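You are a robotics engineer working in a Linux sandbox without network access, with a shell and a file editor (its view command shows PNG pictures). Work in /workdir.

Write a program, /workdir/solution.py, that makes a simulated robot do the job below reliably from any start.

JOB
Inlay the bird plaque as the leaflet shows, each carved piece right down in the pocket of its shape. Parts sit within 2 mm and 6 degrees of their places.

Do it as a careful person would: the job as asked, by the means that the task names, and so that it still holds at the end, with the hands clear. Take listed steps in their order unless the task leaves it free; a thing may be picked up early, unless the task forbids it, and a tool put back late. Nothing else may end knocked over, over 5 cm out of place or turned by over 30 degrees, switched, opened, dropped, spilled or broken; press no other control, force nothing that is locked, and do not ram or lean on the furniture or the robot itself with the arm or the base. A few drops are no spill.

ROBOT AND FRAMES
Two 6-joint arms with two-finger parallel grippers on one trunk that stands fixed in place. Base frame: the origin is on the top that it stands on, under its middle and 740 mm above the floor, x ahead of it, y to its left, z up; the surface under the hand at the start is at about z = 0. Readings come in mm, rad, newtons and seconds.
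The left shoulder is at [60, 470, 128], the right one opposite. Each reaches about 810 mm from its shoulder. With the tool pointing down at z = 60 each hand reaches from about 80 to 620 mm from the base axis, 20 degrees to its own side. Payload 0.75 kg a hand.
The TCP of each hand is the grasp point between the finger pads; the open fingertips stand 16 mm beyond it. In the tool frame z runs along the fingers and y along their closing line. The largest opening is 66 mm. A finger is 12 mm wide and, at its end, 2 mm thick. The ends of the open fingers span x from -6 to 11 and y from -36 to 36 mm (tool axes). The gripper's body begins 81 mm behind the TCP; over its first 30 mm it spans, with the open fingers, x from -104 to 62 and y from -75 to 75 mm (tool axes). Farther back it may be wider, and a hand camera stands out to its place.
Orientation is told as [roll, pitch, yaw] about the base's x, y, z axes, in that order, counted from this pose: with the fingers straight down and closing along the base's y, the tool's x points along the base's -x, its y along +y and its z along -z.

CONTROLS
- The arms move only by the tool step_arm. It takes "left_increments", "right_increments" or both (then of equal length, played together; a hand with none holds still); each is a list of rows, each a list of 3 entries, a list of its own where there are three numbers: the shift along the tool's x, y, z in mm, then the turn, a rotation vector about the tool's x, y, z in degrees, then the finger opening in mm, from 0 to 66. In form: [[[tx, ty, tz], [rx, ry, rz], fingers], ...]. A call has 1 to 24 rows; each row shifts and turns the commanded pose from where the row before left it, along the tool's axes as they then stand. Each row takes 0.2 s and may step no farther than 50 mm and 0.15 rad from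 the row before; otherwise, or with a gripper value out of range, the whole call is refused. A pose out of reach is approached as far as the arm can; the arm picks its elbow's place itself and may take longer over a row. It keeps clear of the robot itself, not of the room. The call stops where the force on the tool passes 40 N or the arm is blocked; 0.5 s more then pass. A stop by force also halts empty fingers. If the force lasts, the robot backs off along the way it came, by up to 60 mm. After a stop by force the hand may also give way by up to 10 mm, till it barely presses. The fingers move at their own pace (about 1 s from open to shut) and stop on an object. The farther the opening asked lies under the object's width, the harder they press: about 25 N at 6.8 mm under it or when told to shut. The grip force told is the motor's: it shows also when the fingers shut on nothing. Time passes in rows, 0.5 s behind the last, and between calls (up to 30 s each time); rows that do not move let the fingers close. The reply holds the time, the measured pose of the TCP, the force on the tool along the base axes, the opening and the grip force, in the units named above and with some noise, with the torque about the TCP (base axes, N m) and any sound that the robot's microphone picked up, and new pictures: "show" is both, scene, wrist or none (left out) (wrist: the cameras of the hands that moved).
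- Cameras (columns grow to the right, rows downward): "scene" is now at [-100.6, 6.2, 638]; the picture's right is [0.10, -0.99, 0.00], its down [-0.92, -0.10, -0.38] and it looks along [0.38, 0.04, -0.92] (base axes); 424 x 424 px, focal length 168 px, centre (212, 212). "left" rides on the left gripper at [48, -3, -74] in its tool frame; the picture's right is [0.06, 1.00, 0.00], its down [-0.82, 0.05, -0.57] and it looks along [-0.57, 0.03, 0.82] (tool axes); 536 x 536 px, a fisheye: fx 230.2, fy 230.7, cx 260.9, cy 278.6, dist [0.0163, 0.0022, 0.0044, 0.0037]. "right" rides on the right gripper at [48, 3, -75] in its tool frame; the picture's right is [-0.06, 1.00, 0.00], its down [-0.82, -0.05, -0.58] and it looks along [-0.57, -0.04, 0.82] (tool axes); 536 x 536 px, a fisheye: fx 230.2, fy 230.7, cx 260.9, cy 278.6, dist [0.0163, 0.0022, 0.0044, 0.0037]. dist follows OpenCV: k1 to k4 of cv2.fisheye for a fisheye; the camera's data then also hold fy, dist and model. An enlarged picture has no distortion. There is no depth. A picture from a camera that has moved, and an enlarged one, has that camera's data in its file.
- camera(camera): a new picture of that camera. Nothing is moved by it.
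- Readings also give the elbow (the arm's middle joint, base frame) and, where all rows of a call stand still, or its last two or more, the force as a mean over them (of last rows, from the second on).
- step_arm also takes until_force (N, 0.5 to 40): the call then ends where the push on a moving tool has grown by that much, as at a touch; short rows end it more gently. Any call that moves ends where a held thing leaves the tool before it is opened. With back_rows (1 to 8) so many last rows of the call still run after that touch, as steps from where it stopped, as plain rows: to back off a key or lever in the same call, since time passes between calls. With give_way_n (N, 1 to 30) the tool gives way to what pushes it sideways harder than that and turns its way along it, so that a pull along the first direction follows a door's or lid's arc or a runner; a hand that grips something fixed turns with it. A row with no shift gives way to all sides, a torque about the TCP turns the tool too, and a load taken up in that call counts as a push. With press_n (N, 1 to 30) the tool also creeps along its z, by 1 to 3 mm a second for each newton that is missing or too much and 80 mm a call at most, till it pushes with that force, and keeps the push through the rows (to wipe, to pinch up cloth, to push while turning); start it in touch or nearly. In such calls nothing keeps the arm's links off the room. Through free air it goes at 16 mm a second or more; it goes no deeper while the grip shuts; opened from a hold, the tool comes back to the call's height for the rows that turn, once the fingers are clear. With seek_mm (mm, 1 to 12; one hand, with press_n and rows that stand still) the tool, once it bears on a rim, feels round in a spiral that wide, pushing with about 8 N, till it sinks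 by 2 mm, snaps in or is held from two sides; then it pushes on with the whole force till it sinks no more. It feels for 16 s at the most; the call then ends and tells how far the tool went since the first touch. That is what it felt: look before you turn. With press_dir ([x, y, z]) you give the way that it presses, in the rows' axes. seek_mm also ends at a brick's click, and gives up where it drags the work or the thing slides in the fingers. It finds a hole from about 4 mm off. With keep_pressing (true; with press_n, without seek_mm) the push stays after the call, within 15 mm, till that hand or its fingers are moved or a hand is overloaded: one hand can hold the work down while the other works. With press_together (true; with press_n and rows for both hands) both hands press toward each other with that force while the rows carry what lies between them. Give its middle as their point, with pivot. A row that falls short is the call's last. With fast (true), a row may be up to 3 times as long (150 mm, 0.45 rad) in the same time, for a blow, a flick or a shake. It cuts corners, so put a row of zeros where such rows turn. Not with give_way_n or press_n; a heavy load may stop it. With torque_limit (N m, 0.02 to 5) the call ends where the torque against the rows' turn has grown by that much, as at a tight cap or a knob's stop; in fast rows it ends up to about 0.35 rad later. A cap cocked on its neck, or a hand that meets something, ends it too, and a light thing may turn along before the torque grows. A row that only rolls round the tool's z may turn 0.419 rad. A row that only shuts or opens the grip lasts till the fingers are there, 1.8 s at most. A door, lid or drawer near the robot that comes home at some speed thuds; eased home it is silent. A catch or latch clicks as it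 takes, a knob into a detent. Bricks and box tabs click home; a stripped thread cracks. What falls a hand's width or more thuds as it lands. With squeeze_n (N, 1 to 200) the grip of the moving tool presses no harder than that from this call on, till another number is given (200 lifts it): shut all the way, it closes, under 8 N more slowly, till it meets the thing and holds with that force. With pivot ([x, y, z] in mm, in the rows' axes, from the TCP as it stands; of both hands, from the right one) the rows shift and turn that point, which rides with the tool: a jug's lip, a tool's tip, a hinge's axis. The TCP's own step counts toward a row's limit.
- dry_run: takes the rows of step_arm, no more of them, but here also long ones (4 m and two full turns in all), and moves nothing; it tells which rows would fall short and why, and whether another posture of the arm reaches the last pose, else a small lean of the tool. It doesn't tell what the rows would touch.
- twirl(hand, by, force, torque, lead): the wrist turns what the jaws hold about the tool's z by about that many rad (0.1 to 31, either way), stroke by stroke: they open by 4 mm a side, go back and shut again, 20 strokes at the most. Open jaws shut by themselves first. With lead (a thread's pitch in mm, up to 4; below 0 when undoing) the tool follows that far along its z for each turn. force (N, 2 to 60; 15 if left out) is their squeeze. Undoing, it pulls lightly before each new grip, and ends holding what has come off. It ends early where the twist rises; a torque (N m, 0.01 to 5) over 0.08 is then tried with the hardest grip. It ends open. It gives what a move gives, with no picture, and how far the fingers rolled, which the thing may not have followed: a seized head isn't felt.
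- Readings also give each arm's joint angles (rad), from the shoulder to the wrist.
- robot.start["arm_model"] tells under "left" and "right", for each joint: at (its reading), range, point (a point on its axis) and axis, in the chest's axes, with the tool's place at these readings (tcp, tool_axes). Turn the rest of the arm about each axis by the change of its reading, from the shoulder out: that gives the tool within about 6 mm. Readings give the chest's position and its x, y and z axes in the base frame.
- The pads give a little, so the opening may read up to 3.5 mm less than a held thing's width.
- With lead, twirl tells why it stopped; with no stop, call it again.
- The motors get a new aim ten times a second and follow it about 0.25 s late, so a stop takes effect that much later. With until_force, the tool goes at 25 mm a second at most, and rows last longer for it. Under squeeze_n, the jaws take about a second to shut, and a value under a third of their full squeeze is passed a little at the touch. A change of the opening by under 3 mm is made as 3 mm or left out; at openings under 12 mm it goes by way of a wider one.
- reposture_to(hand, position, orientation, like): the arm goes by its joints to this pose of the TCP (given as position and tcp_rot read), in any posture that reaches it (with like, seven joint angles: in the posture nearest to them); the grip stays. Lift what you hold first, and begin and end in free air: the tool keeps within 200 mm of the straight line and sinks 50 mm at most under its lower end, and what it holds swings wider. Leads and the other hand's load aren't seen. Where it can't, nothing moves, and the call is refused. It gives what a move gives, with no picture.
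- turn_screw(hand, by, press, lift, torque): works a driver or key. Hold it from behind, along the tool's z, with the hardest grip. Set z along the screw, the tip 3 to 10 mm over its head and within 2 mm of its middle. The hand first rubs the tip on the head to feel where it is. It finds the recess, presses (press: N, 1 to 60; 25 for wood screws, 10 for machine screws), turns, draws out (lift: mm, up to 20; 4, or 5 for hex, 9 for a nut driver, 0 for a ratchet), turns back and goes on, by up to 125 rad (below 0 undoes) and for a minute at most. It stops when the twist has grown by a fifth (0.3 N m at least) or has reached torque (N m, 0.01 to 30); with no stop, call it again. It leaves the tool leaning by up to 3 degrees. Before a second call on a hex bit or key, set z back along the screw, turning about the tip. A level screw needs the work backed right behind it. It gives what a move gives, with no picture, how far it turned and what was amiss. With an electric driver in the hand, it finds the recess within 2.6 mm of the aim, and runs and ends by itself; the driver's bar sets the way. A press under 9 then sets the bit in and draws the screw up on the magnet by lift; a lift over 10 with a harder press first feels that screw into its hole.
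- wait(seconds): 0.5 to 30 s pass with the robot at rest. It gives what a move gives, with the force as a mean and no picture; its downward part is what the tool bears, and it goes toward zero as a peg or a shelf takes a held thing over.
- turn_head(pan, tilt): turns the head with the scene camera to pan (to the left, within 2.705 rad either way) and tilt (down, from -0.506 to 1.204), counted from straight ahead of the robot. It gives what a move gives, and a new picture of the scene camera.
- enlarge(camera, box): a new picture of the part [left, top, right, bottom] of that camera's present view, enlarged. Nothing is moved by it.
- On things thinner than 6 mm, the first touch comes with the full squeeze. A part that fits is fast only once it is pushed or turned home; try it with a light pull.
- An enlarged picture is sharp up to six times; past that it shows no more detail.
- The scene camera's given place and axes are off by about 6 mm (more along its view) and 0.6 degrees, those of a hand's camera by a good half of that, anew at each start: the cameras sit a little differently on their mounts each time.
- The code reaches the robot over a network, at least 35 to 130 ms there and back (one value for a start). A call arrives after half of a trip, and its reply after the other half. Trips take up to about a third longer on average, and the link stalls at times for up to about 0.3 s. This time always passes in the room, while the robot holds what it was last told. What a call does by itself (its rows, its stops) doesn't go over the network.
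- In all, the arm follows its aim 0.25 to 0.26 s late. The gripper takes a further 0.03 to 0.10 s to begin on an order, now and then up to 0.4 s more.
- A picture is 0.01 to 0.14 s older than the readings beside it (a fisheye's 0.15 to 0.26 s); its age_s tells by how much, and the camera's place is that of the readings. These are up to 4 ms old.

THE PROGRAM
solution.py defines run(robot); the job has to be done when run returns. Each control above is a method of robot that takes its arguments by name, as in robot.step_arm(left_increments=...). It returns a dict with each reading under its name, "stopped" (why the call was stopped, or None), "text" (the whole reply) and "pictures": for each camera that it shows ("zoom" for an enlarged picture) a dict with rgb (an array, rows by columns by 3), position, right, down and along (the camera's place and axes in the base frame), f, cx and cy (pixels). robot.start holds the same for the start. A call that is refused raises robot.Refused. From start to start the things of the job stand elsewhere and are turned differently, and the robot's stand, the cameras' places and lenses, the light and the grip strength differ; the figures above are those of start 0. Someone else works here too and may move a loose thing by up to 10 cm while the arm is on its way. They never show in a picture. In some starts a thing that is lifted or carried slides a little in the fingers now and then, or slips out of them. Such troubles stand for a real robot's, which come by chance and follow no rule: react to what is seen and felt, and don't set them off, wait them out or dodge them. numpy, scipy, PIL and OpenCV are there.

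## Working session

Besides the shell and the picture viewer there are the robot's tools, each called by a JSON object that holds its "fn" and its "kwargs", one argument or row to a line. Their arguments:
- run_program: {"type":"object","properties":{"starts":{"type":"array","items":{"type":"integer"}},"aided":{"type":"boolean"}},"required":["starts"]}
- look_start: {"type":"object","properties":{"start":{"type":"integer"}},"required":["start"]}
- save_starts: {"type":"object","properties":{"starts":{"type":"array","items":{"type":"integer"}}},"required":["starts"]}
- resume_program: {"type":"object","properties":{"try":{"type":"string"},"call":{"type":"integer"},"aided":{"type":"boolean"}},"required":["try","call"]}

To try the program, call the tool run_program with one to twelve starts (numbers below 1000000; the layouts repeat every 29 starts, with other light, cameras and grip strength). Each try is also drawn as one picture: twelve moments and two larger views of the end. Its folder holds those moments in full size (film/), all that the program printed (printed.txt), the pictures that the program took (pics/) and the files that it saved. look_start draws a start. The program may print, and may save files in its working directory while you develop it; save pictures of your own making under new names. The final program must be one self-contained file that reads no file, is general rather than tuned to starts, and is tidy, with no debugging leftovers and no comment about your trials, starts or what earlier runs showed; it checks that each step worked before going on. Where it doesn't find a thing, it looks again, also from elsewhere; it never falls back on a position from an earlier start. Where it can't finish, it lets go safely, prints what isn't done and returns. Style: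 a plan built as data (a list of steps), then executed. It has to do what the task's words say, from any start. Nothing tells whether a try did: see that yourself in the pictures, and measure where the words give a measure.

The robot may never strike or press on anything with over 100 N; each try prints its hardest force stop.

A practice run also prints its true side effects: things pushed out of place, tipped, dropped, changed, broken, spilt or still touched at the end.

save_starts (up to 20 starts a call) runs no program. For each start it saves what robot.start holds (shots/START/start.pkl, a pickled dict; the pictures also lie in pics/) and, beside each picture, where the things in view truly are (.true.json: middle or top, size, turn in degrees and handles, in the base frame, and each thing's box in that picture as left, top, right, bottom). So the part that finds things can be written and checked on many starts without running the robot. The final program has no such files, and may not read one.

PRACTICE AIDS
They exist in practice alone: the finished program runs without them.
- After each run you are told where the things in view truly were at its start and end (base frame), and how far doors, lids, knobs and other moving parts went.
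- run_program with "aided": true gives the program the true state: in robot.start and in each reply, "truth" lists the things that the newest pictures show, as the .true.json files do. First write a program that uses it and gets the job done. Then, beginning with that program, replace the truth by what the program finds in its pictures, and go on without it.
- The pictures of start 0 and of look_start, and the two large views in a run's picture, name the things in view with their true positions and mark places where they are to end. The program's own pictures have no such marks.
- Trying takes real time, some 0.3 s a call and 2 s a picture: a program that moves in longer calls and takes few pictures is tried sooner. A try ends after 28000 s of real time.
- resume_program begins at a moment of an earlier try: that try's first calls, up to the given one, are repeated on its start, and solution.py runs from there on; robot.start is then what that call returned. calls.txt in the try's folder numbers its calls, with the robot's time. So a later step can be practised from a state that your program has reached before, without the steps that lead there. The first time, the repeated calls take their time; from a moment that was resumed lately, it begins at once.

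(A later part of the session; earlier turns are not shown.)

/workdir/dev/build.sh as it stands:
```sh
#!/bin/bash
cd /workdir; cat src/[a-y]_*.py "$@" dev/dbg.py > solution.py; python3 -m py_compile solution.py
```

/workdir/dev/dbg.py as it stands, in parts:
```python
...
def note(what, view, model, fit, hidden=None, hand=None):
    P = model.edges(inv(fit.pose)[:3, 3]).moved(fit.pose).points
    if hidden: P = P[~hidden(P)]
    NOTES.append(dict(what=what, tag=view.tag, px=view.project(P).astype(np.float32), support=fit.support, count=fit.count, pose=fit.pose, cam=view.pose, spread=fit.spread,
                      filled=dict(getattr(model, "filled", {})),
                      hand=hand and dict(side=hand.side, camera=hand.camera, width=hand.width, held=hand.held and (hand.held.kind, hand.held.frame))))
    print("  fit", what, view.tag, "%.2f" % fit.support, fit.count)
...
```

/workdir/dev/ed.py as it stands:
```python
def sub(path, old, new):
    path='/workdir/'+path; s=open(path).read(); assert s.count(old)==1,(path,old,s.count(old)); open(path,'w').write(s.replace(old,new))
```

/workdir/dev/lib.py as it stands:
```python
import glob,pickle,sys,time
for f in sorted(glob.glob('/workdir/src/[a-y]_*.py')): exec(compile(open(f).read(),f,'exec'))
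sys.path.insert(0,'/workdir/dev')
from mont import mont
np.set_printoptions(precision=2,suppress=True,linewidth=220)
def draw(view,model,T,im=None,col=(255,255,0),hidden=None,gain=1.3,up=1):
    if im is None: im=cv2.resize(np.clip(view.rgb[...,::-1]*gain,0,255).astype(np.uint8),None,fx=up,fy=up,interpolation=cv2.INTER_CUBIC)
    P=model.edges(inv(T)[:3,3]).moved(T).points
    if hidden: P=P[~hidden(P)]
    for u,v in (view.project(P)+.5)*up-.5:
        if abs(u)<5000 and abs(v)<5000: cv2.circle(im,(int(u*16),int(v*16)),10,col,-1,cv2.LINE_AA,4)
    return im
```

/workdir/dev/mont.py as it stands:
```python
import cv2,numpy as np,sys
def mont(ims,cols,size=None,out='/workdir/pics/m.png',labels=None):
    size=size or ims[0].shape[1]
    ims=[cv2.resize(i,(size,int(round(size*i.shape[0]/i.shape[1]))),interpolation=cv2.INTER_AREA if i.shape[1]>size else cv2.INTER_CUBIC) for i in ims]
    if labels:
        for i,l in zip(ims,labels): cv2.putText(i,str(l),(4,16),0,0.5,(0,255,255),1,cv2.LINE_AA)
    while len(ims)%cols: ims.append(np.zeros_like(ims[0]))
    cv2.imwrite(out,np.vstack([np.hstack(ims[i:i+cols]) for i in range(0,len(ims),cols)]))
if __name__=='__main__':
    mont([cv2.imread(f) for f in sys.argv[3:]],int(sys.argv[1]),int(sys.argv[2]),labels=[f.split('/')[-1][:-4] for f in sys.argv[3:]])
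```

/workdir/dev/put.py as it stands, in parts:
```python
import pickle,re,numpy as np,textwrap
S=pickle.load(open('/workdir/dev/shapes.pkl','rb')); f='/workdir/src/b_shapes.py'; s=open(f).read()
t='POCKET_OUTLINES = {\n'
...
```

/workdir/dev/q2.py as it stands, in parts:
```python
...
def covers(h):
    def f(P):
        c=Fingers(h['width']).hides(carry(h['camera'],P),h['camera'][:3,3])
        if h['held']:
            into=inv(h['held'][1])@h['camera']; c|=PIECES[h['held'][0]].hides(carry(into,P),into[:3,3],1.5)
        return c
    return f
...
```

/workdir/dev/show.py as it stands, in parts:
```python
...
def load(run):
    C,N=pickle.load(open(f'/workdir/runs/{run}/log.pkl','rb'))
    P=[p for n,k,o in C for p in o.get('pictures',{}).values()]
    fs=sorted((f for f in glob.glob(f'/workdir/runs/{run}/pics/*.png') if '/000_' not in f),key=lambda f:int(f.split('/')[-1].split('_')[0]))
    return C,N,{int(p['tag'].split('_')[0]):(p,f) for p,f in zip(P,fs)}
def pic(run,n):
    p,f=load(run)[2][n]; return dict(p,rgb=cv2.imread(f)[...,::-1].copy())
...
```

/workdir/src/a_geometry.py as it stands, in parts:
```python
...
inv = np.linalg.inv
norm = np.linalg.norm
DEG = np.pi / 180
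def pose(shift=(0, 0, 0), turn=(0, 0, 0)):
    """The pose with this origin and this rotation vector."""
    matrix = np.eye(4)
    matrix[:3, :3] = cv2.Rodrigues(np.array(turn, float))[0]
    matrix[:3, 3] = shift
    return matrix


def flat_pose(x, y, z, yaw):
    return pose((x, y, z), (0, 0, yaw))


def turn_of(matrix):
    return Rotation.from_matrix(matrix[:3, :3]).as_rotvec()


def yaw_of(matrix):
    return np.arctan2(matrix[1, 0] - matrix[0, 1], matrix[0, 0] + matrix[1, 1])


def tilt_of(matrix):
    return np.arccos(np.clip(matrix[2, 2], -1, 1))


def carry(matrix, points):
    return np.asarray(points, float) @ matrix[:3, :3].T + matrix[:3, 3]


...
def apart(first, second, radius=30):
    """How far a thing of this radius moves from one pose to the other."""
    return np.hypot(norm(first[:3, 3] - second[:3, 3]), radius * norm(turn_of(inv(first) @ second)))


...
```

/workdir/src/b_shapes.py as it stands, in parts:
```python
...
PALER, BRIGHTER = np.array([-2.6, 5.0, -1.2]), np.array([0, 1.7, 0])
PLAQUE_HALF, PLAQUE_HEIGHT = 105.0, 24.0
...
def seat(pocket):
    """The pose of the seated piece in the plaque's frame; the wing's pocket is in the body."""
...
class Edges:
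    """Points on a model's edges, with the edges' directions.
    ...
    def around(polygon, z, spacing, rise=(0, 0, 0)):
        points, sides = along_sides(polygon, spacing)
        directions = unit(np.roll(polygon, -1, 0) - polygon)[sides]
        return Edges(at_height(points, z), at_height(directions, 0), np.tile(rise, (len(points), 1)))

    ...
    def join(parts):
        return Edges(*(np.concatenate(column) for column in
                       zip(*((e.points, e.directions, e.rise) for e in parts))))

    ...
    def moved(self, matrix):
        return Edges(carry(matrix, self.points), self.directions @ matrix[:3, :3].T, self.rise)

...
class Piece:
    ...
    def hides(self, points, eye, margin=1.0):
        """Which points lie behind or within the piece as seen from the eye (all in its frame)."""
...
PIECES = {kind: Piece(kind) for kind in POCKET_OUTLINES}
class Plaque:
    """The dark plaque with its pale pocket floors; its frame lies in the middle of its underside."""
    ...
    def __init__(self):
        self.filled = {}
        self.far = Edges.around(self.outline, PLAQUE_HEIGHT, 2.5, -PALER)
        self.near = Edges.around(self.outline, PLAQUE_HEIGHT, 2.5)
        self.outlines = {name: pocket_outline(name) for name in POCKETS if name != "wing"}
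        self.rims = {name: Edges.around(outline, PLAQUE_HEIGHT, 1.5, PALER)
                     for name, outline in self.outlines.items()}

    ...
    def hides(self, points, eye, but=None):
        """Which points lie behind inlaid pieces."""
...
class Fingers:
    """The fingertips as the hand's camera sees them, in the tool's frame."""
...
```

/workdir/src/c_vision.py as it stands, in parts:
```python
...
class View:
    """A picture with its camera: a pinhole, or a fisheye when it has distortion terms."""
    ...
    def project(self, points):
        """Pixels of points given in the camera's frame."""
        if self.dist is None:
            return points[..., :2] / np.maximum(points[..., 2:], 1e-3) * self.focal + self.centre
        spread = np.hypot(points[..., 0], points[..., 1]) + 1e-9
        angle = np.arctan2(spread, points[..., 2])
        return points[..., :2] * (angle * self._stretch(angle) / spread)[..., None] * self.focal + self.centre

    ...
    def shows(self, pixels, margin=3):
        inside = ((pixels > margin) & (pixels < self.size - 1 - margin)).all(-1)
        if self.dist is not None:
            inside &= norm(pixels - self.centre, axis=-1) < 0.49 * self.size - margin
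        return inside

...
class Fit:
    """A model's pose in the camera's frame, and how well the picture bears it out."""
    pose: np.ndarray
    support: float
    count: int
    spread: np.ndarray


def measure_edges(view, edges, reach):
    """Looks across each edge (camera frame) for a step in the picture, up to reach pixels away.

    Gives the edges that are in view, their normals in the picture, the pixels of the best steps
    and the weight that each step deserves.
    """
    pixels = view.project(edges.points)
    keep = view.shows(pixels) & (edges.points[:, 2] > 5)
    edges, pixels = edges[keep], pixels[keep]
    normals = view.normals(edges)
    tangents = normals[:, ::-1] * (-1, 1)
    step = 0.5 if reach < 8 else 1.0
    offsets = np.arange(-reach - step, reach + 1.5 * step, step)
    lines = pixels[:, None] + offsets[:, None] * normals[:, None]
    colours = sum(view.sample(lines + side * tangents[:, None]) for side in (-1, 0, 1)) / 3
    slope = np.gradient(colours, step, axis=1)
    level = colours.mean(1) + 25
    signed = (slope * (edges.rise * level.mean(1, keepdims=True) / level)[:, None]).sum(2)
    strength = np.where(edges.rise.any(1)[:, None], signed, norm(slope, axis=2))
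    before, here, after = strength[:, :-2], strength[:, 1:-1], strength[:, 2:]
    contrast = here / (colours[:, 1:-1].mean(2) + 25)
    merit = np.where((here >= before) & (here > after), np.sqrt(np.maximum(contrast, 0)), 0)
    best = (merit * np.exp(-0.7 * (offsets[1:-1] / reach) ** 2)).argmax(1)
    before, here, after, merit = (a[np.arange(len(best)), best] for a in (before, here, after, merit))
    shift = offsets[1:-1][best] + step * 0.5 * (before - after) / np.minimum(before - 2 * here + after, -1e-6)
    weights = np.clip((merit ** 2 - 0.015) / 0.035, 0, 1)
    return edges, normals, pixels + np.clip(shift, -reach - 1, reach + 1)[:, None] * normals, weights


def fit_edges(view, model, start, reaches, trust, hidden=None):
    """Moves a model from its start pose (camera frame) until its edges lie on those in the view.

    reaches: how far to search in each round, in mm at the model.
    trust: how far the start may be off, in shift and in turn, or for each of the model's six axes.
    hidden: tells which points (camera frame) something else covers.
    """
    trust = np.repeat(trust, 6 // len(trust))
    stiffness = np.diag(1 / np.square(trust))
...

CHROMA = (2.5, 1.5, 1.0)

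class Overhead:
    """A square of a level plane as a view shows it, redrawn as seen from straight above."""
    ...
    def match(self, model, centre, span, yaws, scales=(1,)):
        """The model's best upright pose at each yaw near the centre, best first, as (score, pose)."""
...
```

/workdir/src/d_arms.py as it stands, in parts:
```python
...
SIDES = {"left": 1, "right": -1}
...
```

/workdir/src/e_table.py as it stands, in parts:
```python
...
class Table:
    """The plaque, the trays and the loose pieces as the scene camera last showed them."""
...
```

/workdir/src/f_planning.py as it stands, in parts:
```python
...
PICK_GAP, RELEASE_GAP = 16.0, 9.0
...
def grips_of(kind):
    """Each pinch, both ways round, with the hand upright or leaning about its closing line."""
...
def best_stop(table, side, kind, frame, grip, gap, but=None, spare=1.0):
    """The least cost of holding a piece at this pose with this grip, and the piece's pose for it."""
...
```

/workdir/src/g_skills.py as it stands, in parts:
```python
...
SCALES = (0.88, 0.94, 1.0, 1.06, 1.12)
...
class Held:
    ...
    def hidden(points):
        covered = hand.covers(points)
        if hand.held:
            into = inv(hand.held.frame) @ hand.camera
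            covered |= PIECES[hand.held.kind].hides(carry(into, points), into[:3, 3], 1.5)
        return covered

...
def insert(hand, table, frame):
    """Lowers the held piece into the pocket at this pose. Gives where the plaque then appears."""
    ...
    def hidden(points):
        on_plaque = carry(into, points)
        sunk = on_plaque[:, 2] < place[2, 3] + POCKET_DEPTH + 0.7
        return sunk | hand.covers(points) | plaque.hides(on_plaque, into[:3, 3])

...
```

View /workdir/pics/m.png

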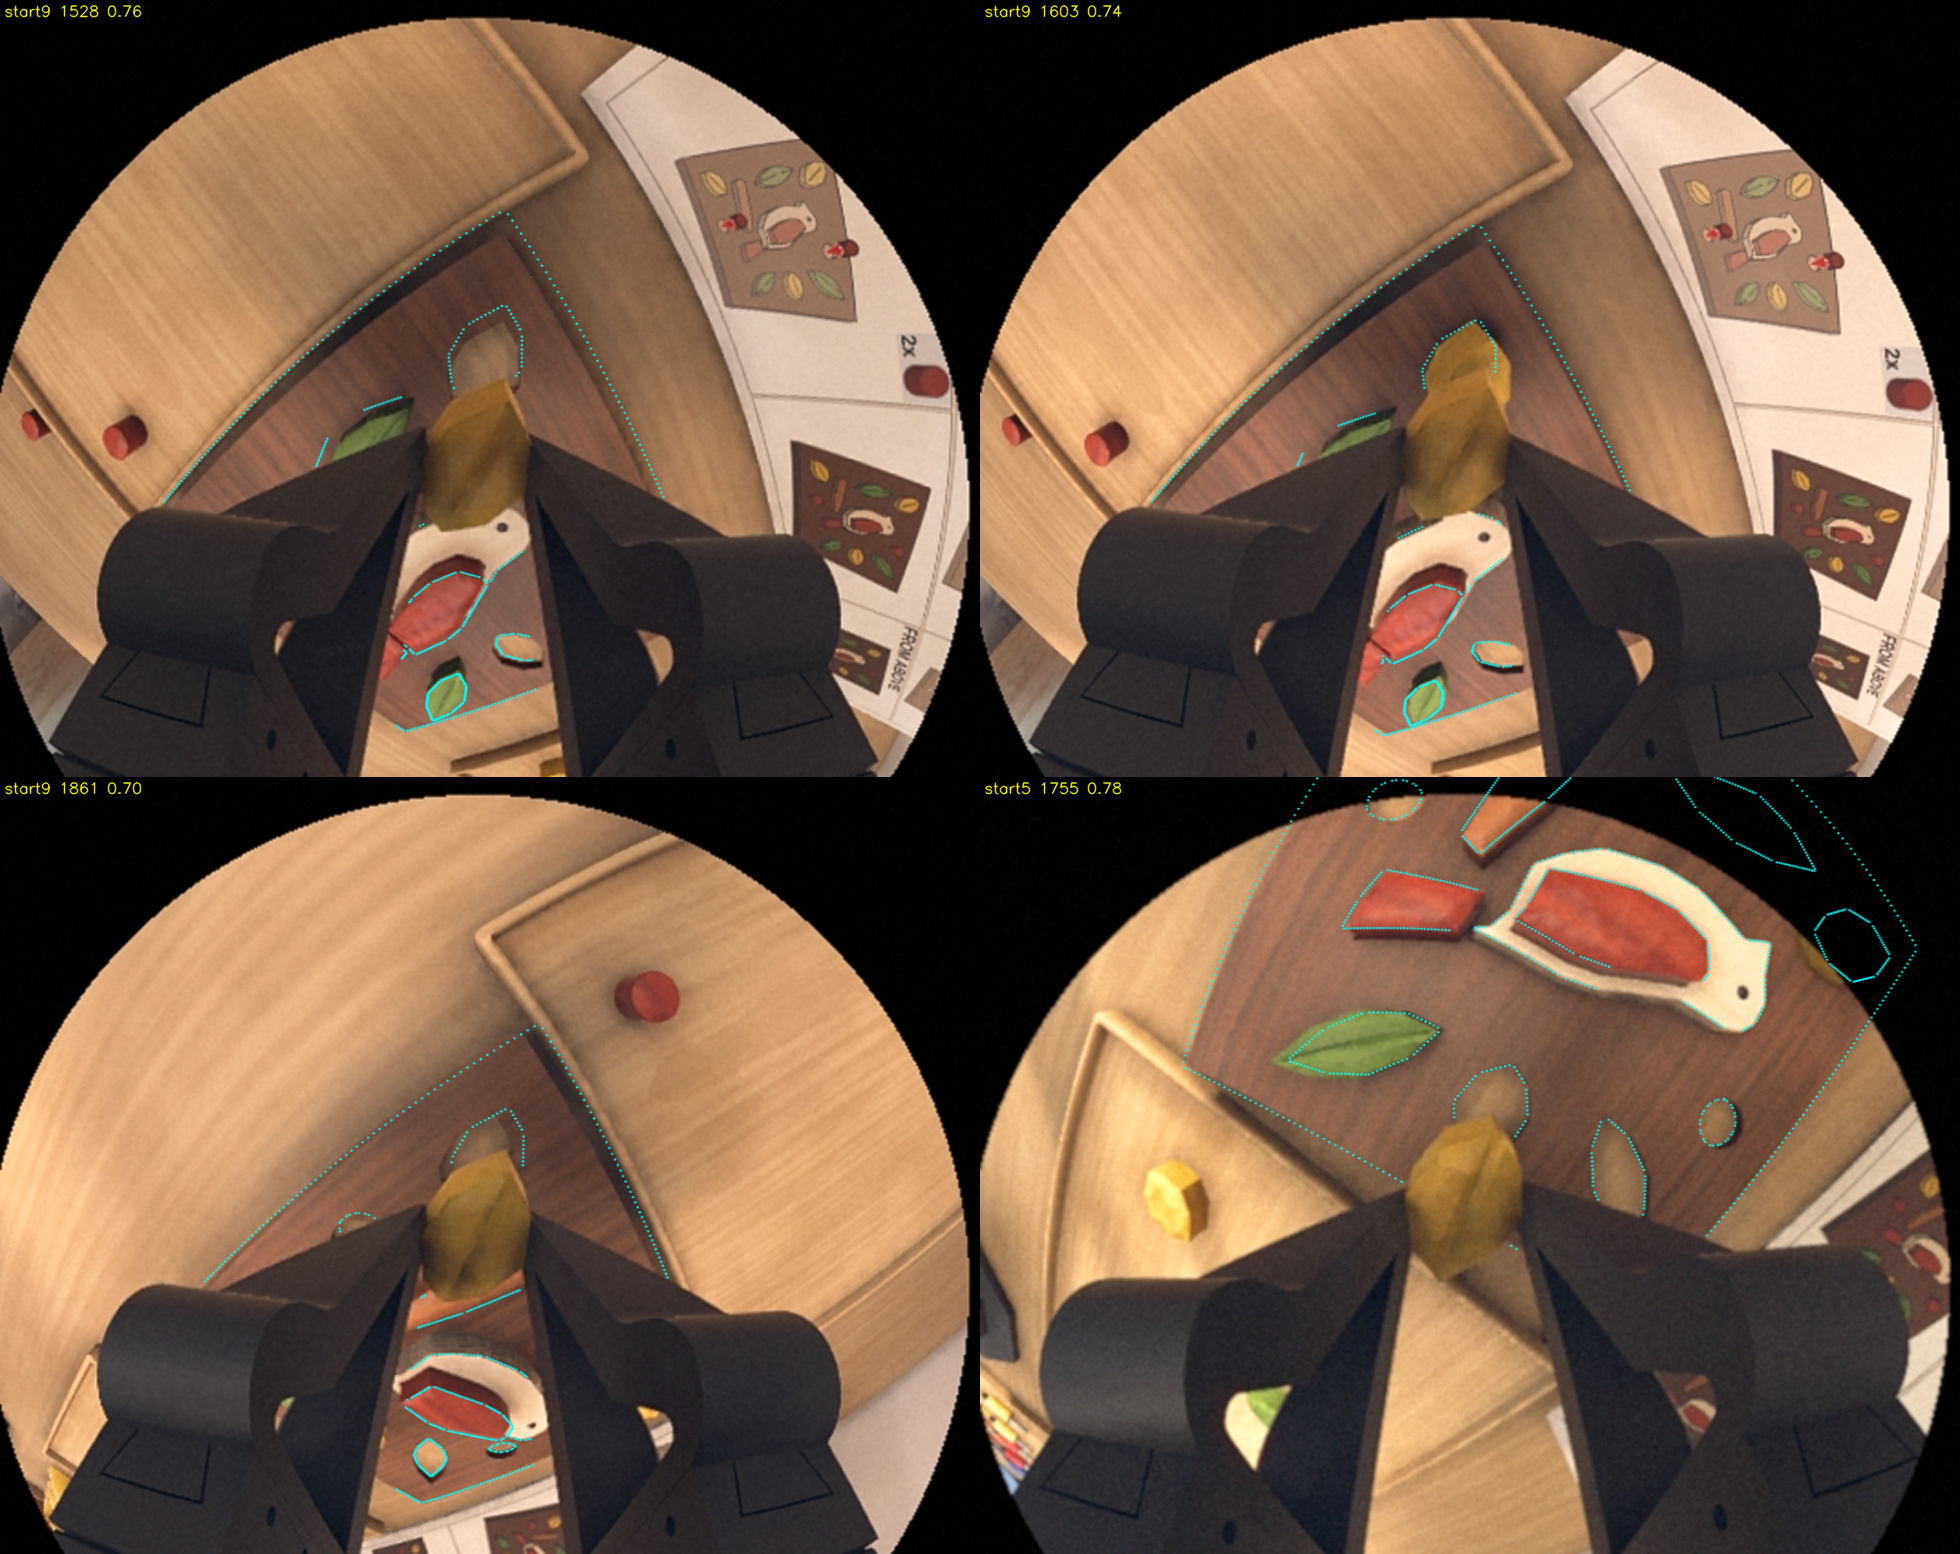

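```bash
cd /workdir && python3 - <<'EOF'
import sys; sys.path.insert(0,'dev')
from ed import sub
sub('src/b_shapes.py',"self.near = Edges.around(self.outline, PLAQUE_HEIGHT, 2.5)","self.near = Edges.around(self.outline, PLAQUE_HEIGHT, 2.5, BRIGHTER)")
s=open('src/c_vision.py').read()
a=s.index('def fit_edges'); b=s.index('CHROMA =')
s=s[:a]+'''def shown_edges(view, model, frame, hidden):
    """The model's edges (camera frame) that are in view, and the share of a vote that each point has."""
    edges = model.edges(inv(frame)[:3, 3]).moved(frame)
    edges = edges[view.shows(view.project(edges.points)) & (edges.points[:, 2] > 5)]
    if hidden is not None:
        edges = edges[~hidden(edges.points)]
    if len(edges) < 12:
        return edges[:0], np.zeros(0)
    gaps = norm(np.diff(view.project(edges.points), axis=0), axis=1)
    return edges, np.clip(np.minimum(np.append(gaps, gaps[-1]), np.append(gaps[0], gaps)) / 3, 0, 1)


def judge(view, model, frame, hidden=None):
    """How many of the model's edges are the clearest ones near their places in the view."""
    edges, votes = shown_edges(view, model, frame, hidden)
    if not len(edges):
        return Fit(frame, 0.0, 0)
    _, targets, weights = measure_edges(view, edges, 4.0)
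    agreeing = votes[(norm(targets - view.project(edges.points), axis=1) < 1.1) & (weights > 0.15)].sum()
    return Fit(frame, agreeing / votes.sum(), int(agreeing))


def fit_edges(view, model, start, reaches, trust, hidden=None):
    """Moves a model from its start pose (camera frame) until its edges lie on those in the view.

    reaches: how far to search in each round, in mm at the model.
    trust: how far the start may be off, in shift and in turn, or for each of the model's six axes.
    hidden: tells which points (camera frame) something else covers.
    """
    stiffness = np.diag(1 / np.square(np.repeat(trust, 6 // len(trust))))
    noise = 0.375 if view.dist is not None else 0.675
    centre = pose(model.middle)
    current = start @ centre
    for reach in reaches:
        edges, votes = shown_edges(view, model, current @ inv(centre), hidden)
        if not len(edges):
            break
        pixels = max(reach * view.focal[0] / norm(current[:3, 3]), 2.0)
        normals, targets, weights = measure_edges(view, edges, pixels)
        points = carry(inv(current), edges.points)
        for softness in (0.6, 0.4, 0.25, 0.2):
            placed = carry(current, points)
            here = view.project(placed)
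            errors = ((here - targets) * normals).sum(1)
            slide = np.column_stack([((view.project(placed + 0.01 * axis) - here) * normals).sum(1) / 0.01
                                     for axis in current[:3, :3].T])
            jacobian = np.hstack([slide, np.cross(points, slide)])
            scale = max(softness * pixels, noise)
            weight = votes * weights / (1 + (errors / scale) ** 2) ** 2 / (3 * scale ** 2)
            away = inv(start @ centre) @ current
            hessian = stiffness + jacobian.T @ (jacobian * weight[:, None])
            gradient = stiffness @ np.concatenate([away[:3, 3], turn_of(away)]) + jacobian.T @ (weight * errors)
            change = -np.linalg.solve(hessian, gradient)
            current = current @ pose(change[:3], change[3:])
    return judge(view, model, current @ inv(centre), hidden)


def best_fit(view, model, starts, reaches, trust, hidden=None, enough=1.0):
    """The best of the fits from these starts (base frame); it ends at one with enough support."""
    best = None
    for start in starts:
        fit = fit_edges(view, model, inv(view.pose) @ start, reaches, trust, hidden)
        if best is None or fit.support > best.support + 0.02:
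            best = fit
        if best.support > enough:
            break
    return best


'''+s[b:]
open('src/c_vision.py','w').write(s)
c='src/c_vision.py'
sub(c,"    spread: np.ndarray\n","")
sub(c,'''    Gives the edges that are in view, their normals in the picture, the pixels of the best steps
    and the weight that each step deserves.
    """
    pixels = view.project(edges.points)
    keep = view.shows(pixels) & (edges.points[:, 2] > 5)
    edges, pixels = edges[keep], pixels[keep]
''','''    Gives their normals in the picture, the pixels of the best steps and the weight that each deserves.
    """
    pixels = view.project(edges.points)
''')
sub(c,"    return edges, normals, pixels +","    return normals, pixels +")
sub('dev/dbg.py'," spread=fit.spread,","")
EOF
cat > dev/k7.py <<'EOF'
"""rough plaque sightings: first fit against restarts"""
from lib import *
import lib,re
from show import load,pic
def hider(h):
    def f(P):
        c=Fingers(h['width']).hides(carry(h['camera'],P),h['camera'][:3,3])
        if h['held']:
            into=inv(h['held'][1])@h['camera']; c|=PIECES[h['held'][0]].hides(carry(into,P),into[:3,3],1.5)
        return c
    return f
for run in sys.argv[1:]:
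    C,N,P=load(run); notes={int(n['tag'].split('_')[0]):n for n in N if n['what']=='plaque'}; filled={}; out=[]; rough=False; cnt={}
    for l in open(f'/workdir/runs/{run}/log.txt'):
        k=int(l.split()[0][1:])
        if '=====' in l: pocket=l.split('=====')[1].strip()
        if ' survey ' in l:
            m=re.search(r'survey \(array\(\[ *(-?\d+)\., +(-?\d+)\.\]\), (-?\d+)',l); frame=flat_pose(int(m[1]),int(m[2]),0,int(m[3])*DEG) if m else None
        if ' grip ' in l and 'width' in l: rough=True; filled.pop(pocket,None)
        if 'RESULT' in l: filled[pocket]=seat(pocket)
        if 'fit plaque' in l and rough:
            rough=False; cnt[pocket]=cnt.get(pocket,0)+1
            if cnt[pocket]>1: continue
            pl=Plaque(); pl.filled=dict(filled); n=notes[k]; v=View(pic(run,k)); v.pose=n['cam']; hid=hider(n['hand']); S=seat(pocket)
            starts=[frame]+[pose(8*s*a)@frame for a in np.eye(3) for s in(1,-1)]
            F=[fit_edges(v,pl,inv(v.pose)@s,(10,6,3,1.5,1),(10,.08),hid) for s in starts]
            top=carry(frame,pl.middle)
            F+=[fit_edges(v,pl,inv(v.pose)@s,(6,3,1.5,1),(10,.08),hid) for _,s in Overhead(v,top,200,2,hid).match(pl,top,40,yaw_of(frame)+np.arange(-12,13,3)*DEG,SCALES)[:3]]
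            b=max(F,key=lambda f:f.support)
            print(run[4:],k,'%-16s'%pocket,' '.join('%d%s'%(100*f.support,'' if apart(f.pose@S,b.pose@S)<1 else '*%.0f'%apart(f.pose@S,b.pose@S)) for f in F),'n',b.count)
EOF
time python3 dev/k7.py 014_start9 014_start19 014_start2 014_start5; python3 dev/k5.py 011_start10 011_start13 011_start16 011_start22 011_start8 014_start19 014_start2 014_start5 014_start9 2>&1 | tail -30 | cut -c1-260
```

```text
start9 22 body             47*9 41*9 25*9 32*13 97 48*9 43*8 97 97 37*17 n 496
start9 65 wing             95 95 95 40*8 95 95 95 95 95 95 n 536
start9 115 tail             62*3 41*8 34*9 47*11 94 67*5 94 94 94 60*5 n 369
start9 447 branch           95 95 95 95 35*6 95 95 95 95 96 n 417
start9 1045 left long leaf   41*20 35*23 40*15 40*11 38*25 36*19 53*21 81 51*6 81 n 336
start9 1390 lower long leaf  60*15 92 54*25 61*14 41*16 61*15 45*17 52*14 92 49*20 n 219
start9 1528 upper short leaf 35*12 57*4 37*17 34*12 38*11 42*7 40*17 70 46*11 50*6 n 193
start9 1826 right short leaf 42*15 92 40*25 38*17 36*15 39*13 40*16 92 92 92 n 515
start9 1861 lower short leaf 51*6 55*6 38*15 36*13 31*5 50*6 31*9 52*6 74 39*13 n 198
start9 1965 upper berry      86 47*3 39*16 36*14 86 86 39*10 86 86 86 n 431
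start9 2008 lower berry      61*3 48*12 81 72 50*14 61*3 81 81 81 48*10 n 304
start19 25 body             43*15 35*19 42*14 96 37*24 44*15 42*15 96 96 96 n 471
start19 68 wing             38*15 37*19 40*14 96 39*24 38*15 38*15 96 96 96 n 546
start19 110 tail             29*13 35*18 28*13 95 29*25 27*13 32*15 95 95 95 n 600
start19 193 branch           40*12 28*21 46*7 96 36*23 46*8 44*13 96 96 96 n 449
start19 883 left long leaf   93 35*17 93 48*17 93 42*14 93 93 93 39*7 n 458
start19 949 upper long leaf  34*16 32*23 32*16 38*7 48*30 34*16 45*18 81 82 48*9 n 257
start19 1191 lower long leaf  35*12 31*16 41*15 88 37*21 50*11 35*13 88 37*22 88 n 237
start19 1606 upper short leaf 96 36*12 96 96 44*13 48*10 96 96 96 96 n 341
start19 1758 right short leaf 85 35*8 85 85 85 84 85 85 85 85 n 400
start19 1795 lower short leaf 93 32*28 93 37*15 51*9 34*14 93 93 89 93 n 307
start19 1838 upper berry      49*21 31*32 49*18 47*19 48*28 36*24 29*24 97 53*8 52*4 n 339
start19 2329 lower berry      36*33 34*36 34*30 34*21 35*39 30*35 35*33 92 92 92 n 447
start2 22 body             94 28*15 94 94 32*22 47*8 43*9 94 94 94 n 478
start2 58 wing             44*15 27*17 49*6 95 36*20 33*19 40*10 95 95 95 n 466
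start2 117 tail             51*13 35*21 52*10 88 43*24 46*19 46*14 88 88 88 n 309
start2 578 branch           42*10 35*15 93 40*15 39*7 33*11 49*13 93 93 93 n 402
start2 1146 left long leaf   39*14 36*22 53*3 68 39*21 40*18 44*16 85 85 85 n 444
start2 1190 upper long leaf  36*12 37*24 50*7 49*7 40*24 36*11 39*22 96 96 96 n 413
start2 1276 lower long leaf  45*15 33*24 50*9 45*16 42*21 31*15 33*18 85 86 61*13 n 204
start2 1664 upper short leaf 51*8 48*18 91 48*10 54*9 47*9 54*8 91 91 91 n 294
start2 1705 right short leaf 33*19 35*26 53*5 34*21 39*22 29*22 44*23 94 94 94 n 447
start2 2057 lower short leaf 86 50*4 86 55*4 87 87 86 86 86 55*4 n 371
start2 2099 upper berry      39*7 37*18 76 74 38*18 41*17 44*10 81 81 46*11 n 300
start2 2150 lower berry      39*18 46*18 40*18 44*13 39*26 42*20 40*18 88 88 50*12 n 438
start5 22 body             98 98 98 30*11 98 98 98 98 98 98 n 505
start5 65 wing             95 95 49*4 95 95 95 95 95 95 95 n 537
start5 106 tail             98 98 98 42*12 98 98 98 98 98 98 n 417
start5 493 branch           90 90 50*7 45*10 90 90 51*8 90 90 90 n 375
start5 933 left long leaf   95 39*11 42*7 95 50*18 54*9 52*12 95 95 46*9 n 455
start5 980 upper long leaf  53*11 53*5 50*15 41*7 47*17 46*12 62*15 71*2 83 56*11 n 211
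start5 1311 lower long leaf  98 98 48*10 98 47*9 98 60*5 98 98 45*11 n 183
start5 1709 upper short leaf 86 60*6 86 86 44*16 86 58*6 86 87 86 n 275
start5 1755 right short leaf 76*1 78 34*12 78 37*18 52*8 38*7 78 78 78 n 397
start5 1975 lower short leaf 89 63*4 61*7 89 47*12 89 89 89 89 53*4 n 392
start5 2357 upper berry      27*15 24*23 24*17 26*13 28*28 26*19 28*18 85 85 39*9 n 297
start5 2404 lower berry      39*29 34*31 30*26 39*23 36*33 31*31 32*28 88 57*3 53*4 n 439
011_start10 4.1s 12 missing []
011_start13 4.3s 13 missing []
011_start16 4.1s 12 missing []
011_start22 4.0s 13 missing []
011_start8 4.3s 12 missing []
014_start19 3.7s 12 missing []
014_start2 3.9s 12 missing []
014_start5 3.8s 12 missing []
014_start9 4.0s 13 missing []
body true n 15 min [0.81 0.46 0.54] min prod 0.29 false 0 []
wing true n 16 min [0.98 0.49 0.72] min prod 0.44 false 0 []
tail true n 17 min [0.95 0.55 0.69] min prod 0.45 false 0 []
branch true n 9 min [0.95 0.67 0.41] min prod 0.44 false 3 [([0.79, 0.42, 0.25], 22, 24), ([0.82, 0.43, 0.2], 9, 6), ([0.83, 0.41, 0.2], 13, 6)]
long leaf true n 37 min [0.93 0.5  0.55] min prod 0.39 false 0 []
short leaf true n 36 min [0.84 0.62 0.58] min prod 0.44 false 0 []
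berry true n 27 min [0.95 0.49 0.79] min prod 0.42 false 0 []
real	1m13.787s
user	1m12.975s
sys	0m0.224s
```

```bash
cd /workdir && awk '{n=substr($1,2)+0} n<=1112' runs/014_start9/log.txt | grep survey | tail -1 | cut -c1-900; cat > dev/p2.py <<'EOF'
from lib import *
T=Table.__new__(Table); T.plaque=Plaque(); T.trays=[flat_pose(343,305,0,0),flat_pose(347,-263,0,0)]; T.loose=[]
T.frame=flat_pose(*map(float,sys.argv[1:3]),0,float(sys.argv[3])*DEG)
for p in ('body','wing','tail','branch','left long leaf'): T.plaque.filled[p]=seat(p)
goal=T.frame@seat('upper long leaf'); print(goal[:3,3],yaw_of(goal)/DEG)
for side in SIDES:
    for g in grips_of('long leaf'):
        c=best_stop(T,side,'long leaf',goal,g,RELEASE_GAP)[0]
        if c<np.inf: print(side,round((np.pi-tilt_of(g.tool))/DEG),round(g.width),'%.1f %.1f'%(g.cost,c),(goal@g.tool)[:3,0])
EOF
python3 dev/p2.py 340 64 -92
```

```text
#1065 survey (array([338.,  61.]), -91) [array([343., 302.]), array([ 347., -263.])] [('berry', array([250., 213.,   6.]), 0.74), ('berry', array([187., 273.,   0.]), 0.7), ('short leaf', array([ 288., -338.,    6.]), 0.59), ('short leaf', array([ 288., -263.,    6.]), 0.58), ('short leaf', array([ 287., -187.,    6.]), 0.57), ('long leaf', array([158.,  -3.,   0.]), 0.56), ('long leaf', array([ 391., -187.,    6.]), 0.55), ('long leaf', array([ 392., -338.,    6.]), 0.54), ('tail', array([287.,  38.,  24.]), 0.36), ('branch', array([422., -10.,  24.]), 0.17), ('branch', array([ 207., -165.,    6.]), 0.14)]
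[399.06  -0.44  18.45] -39.10000000000001
left 30 21 1.2 0.1 [-0.76  0.42 -0.5 ]
left 20 21 -0.1 0.2 [-0.82  0.46 -0.34]
left 10 21 -0.8 1.0 [-0.86  0.48 -0.17]
left 10 21 -0.8 1.2 [ 0.86 -0.48  0.17]
left 20 21 -0.1 0.7 [ 0.82 -0.46  0.34]
left 30 21 1.7 0.0 [-0.52  0.69 -0.5 ]
left 20 21 0.4 0.1 [-0.56  0.75 -0.34]
left 10 21 -0.3 0.8 [-0.59  0.79 -0.17]
right 30 21 1.7 1.6 [ 0.52 -0.69 -0.5 ]
right 20 21 0.4 1.8 [ 0.56 -0.75 -0.34]
```

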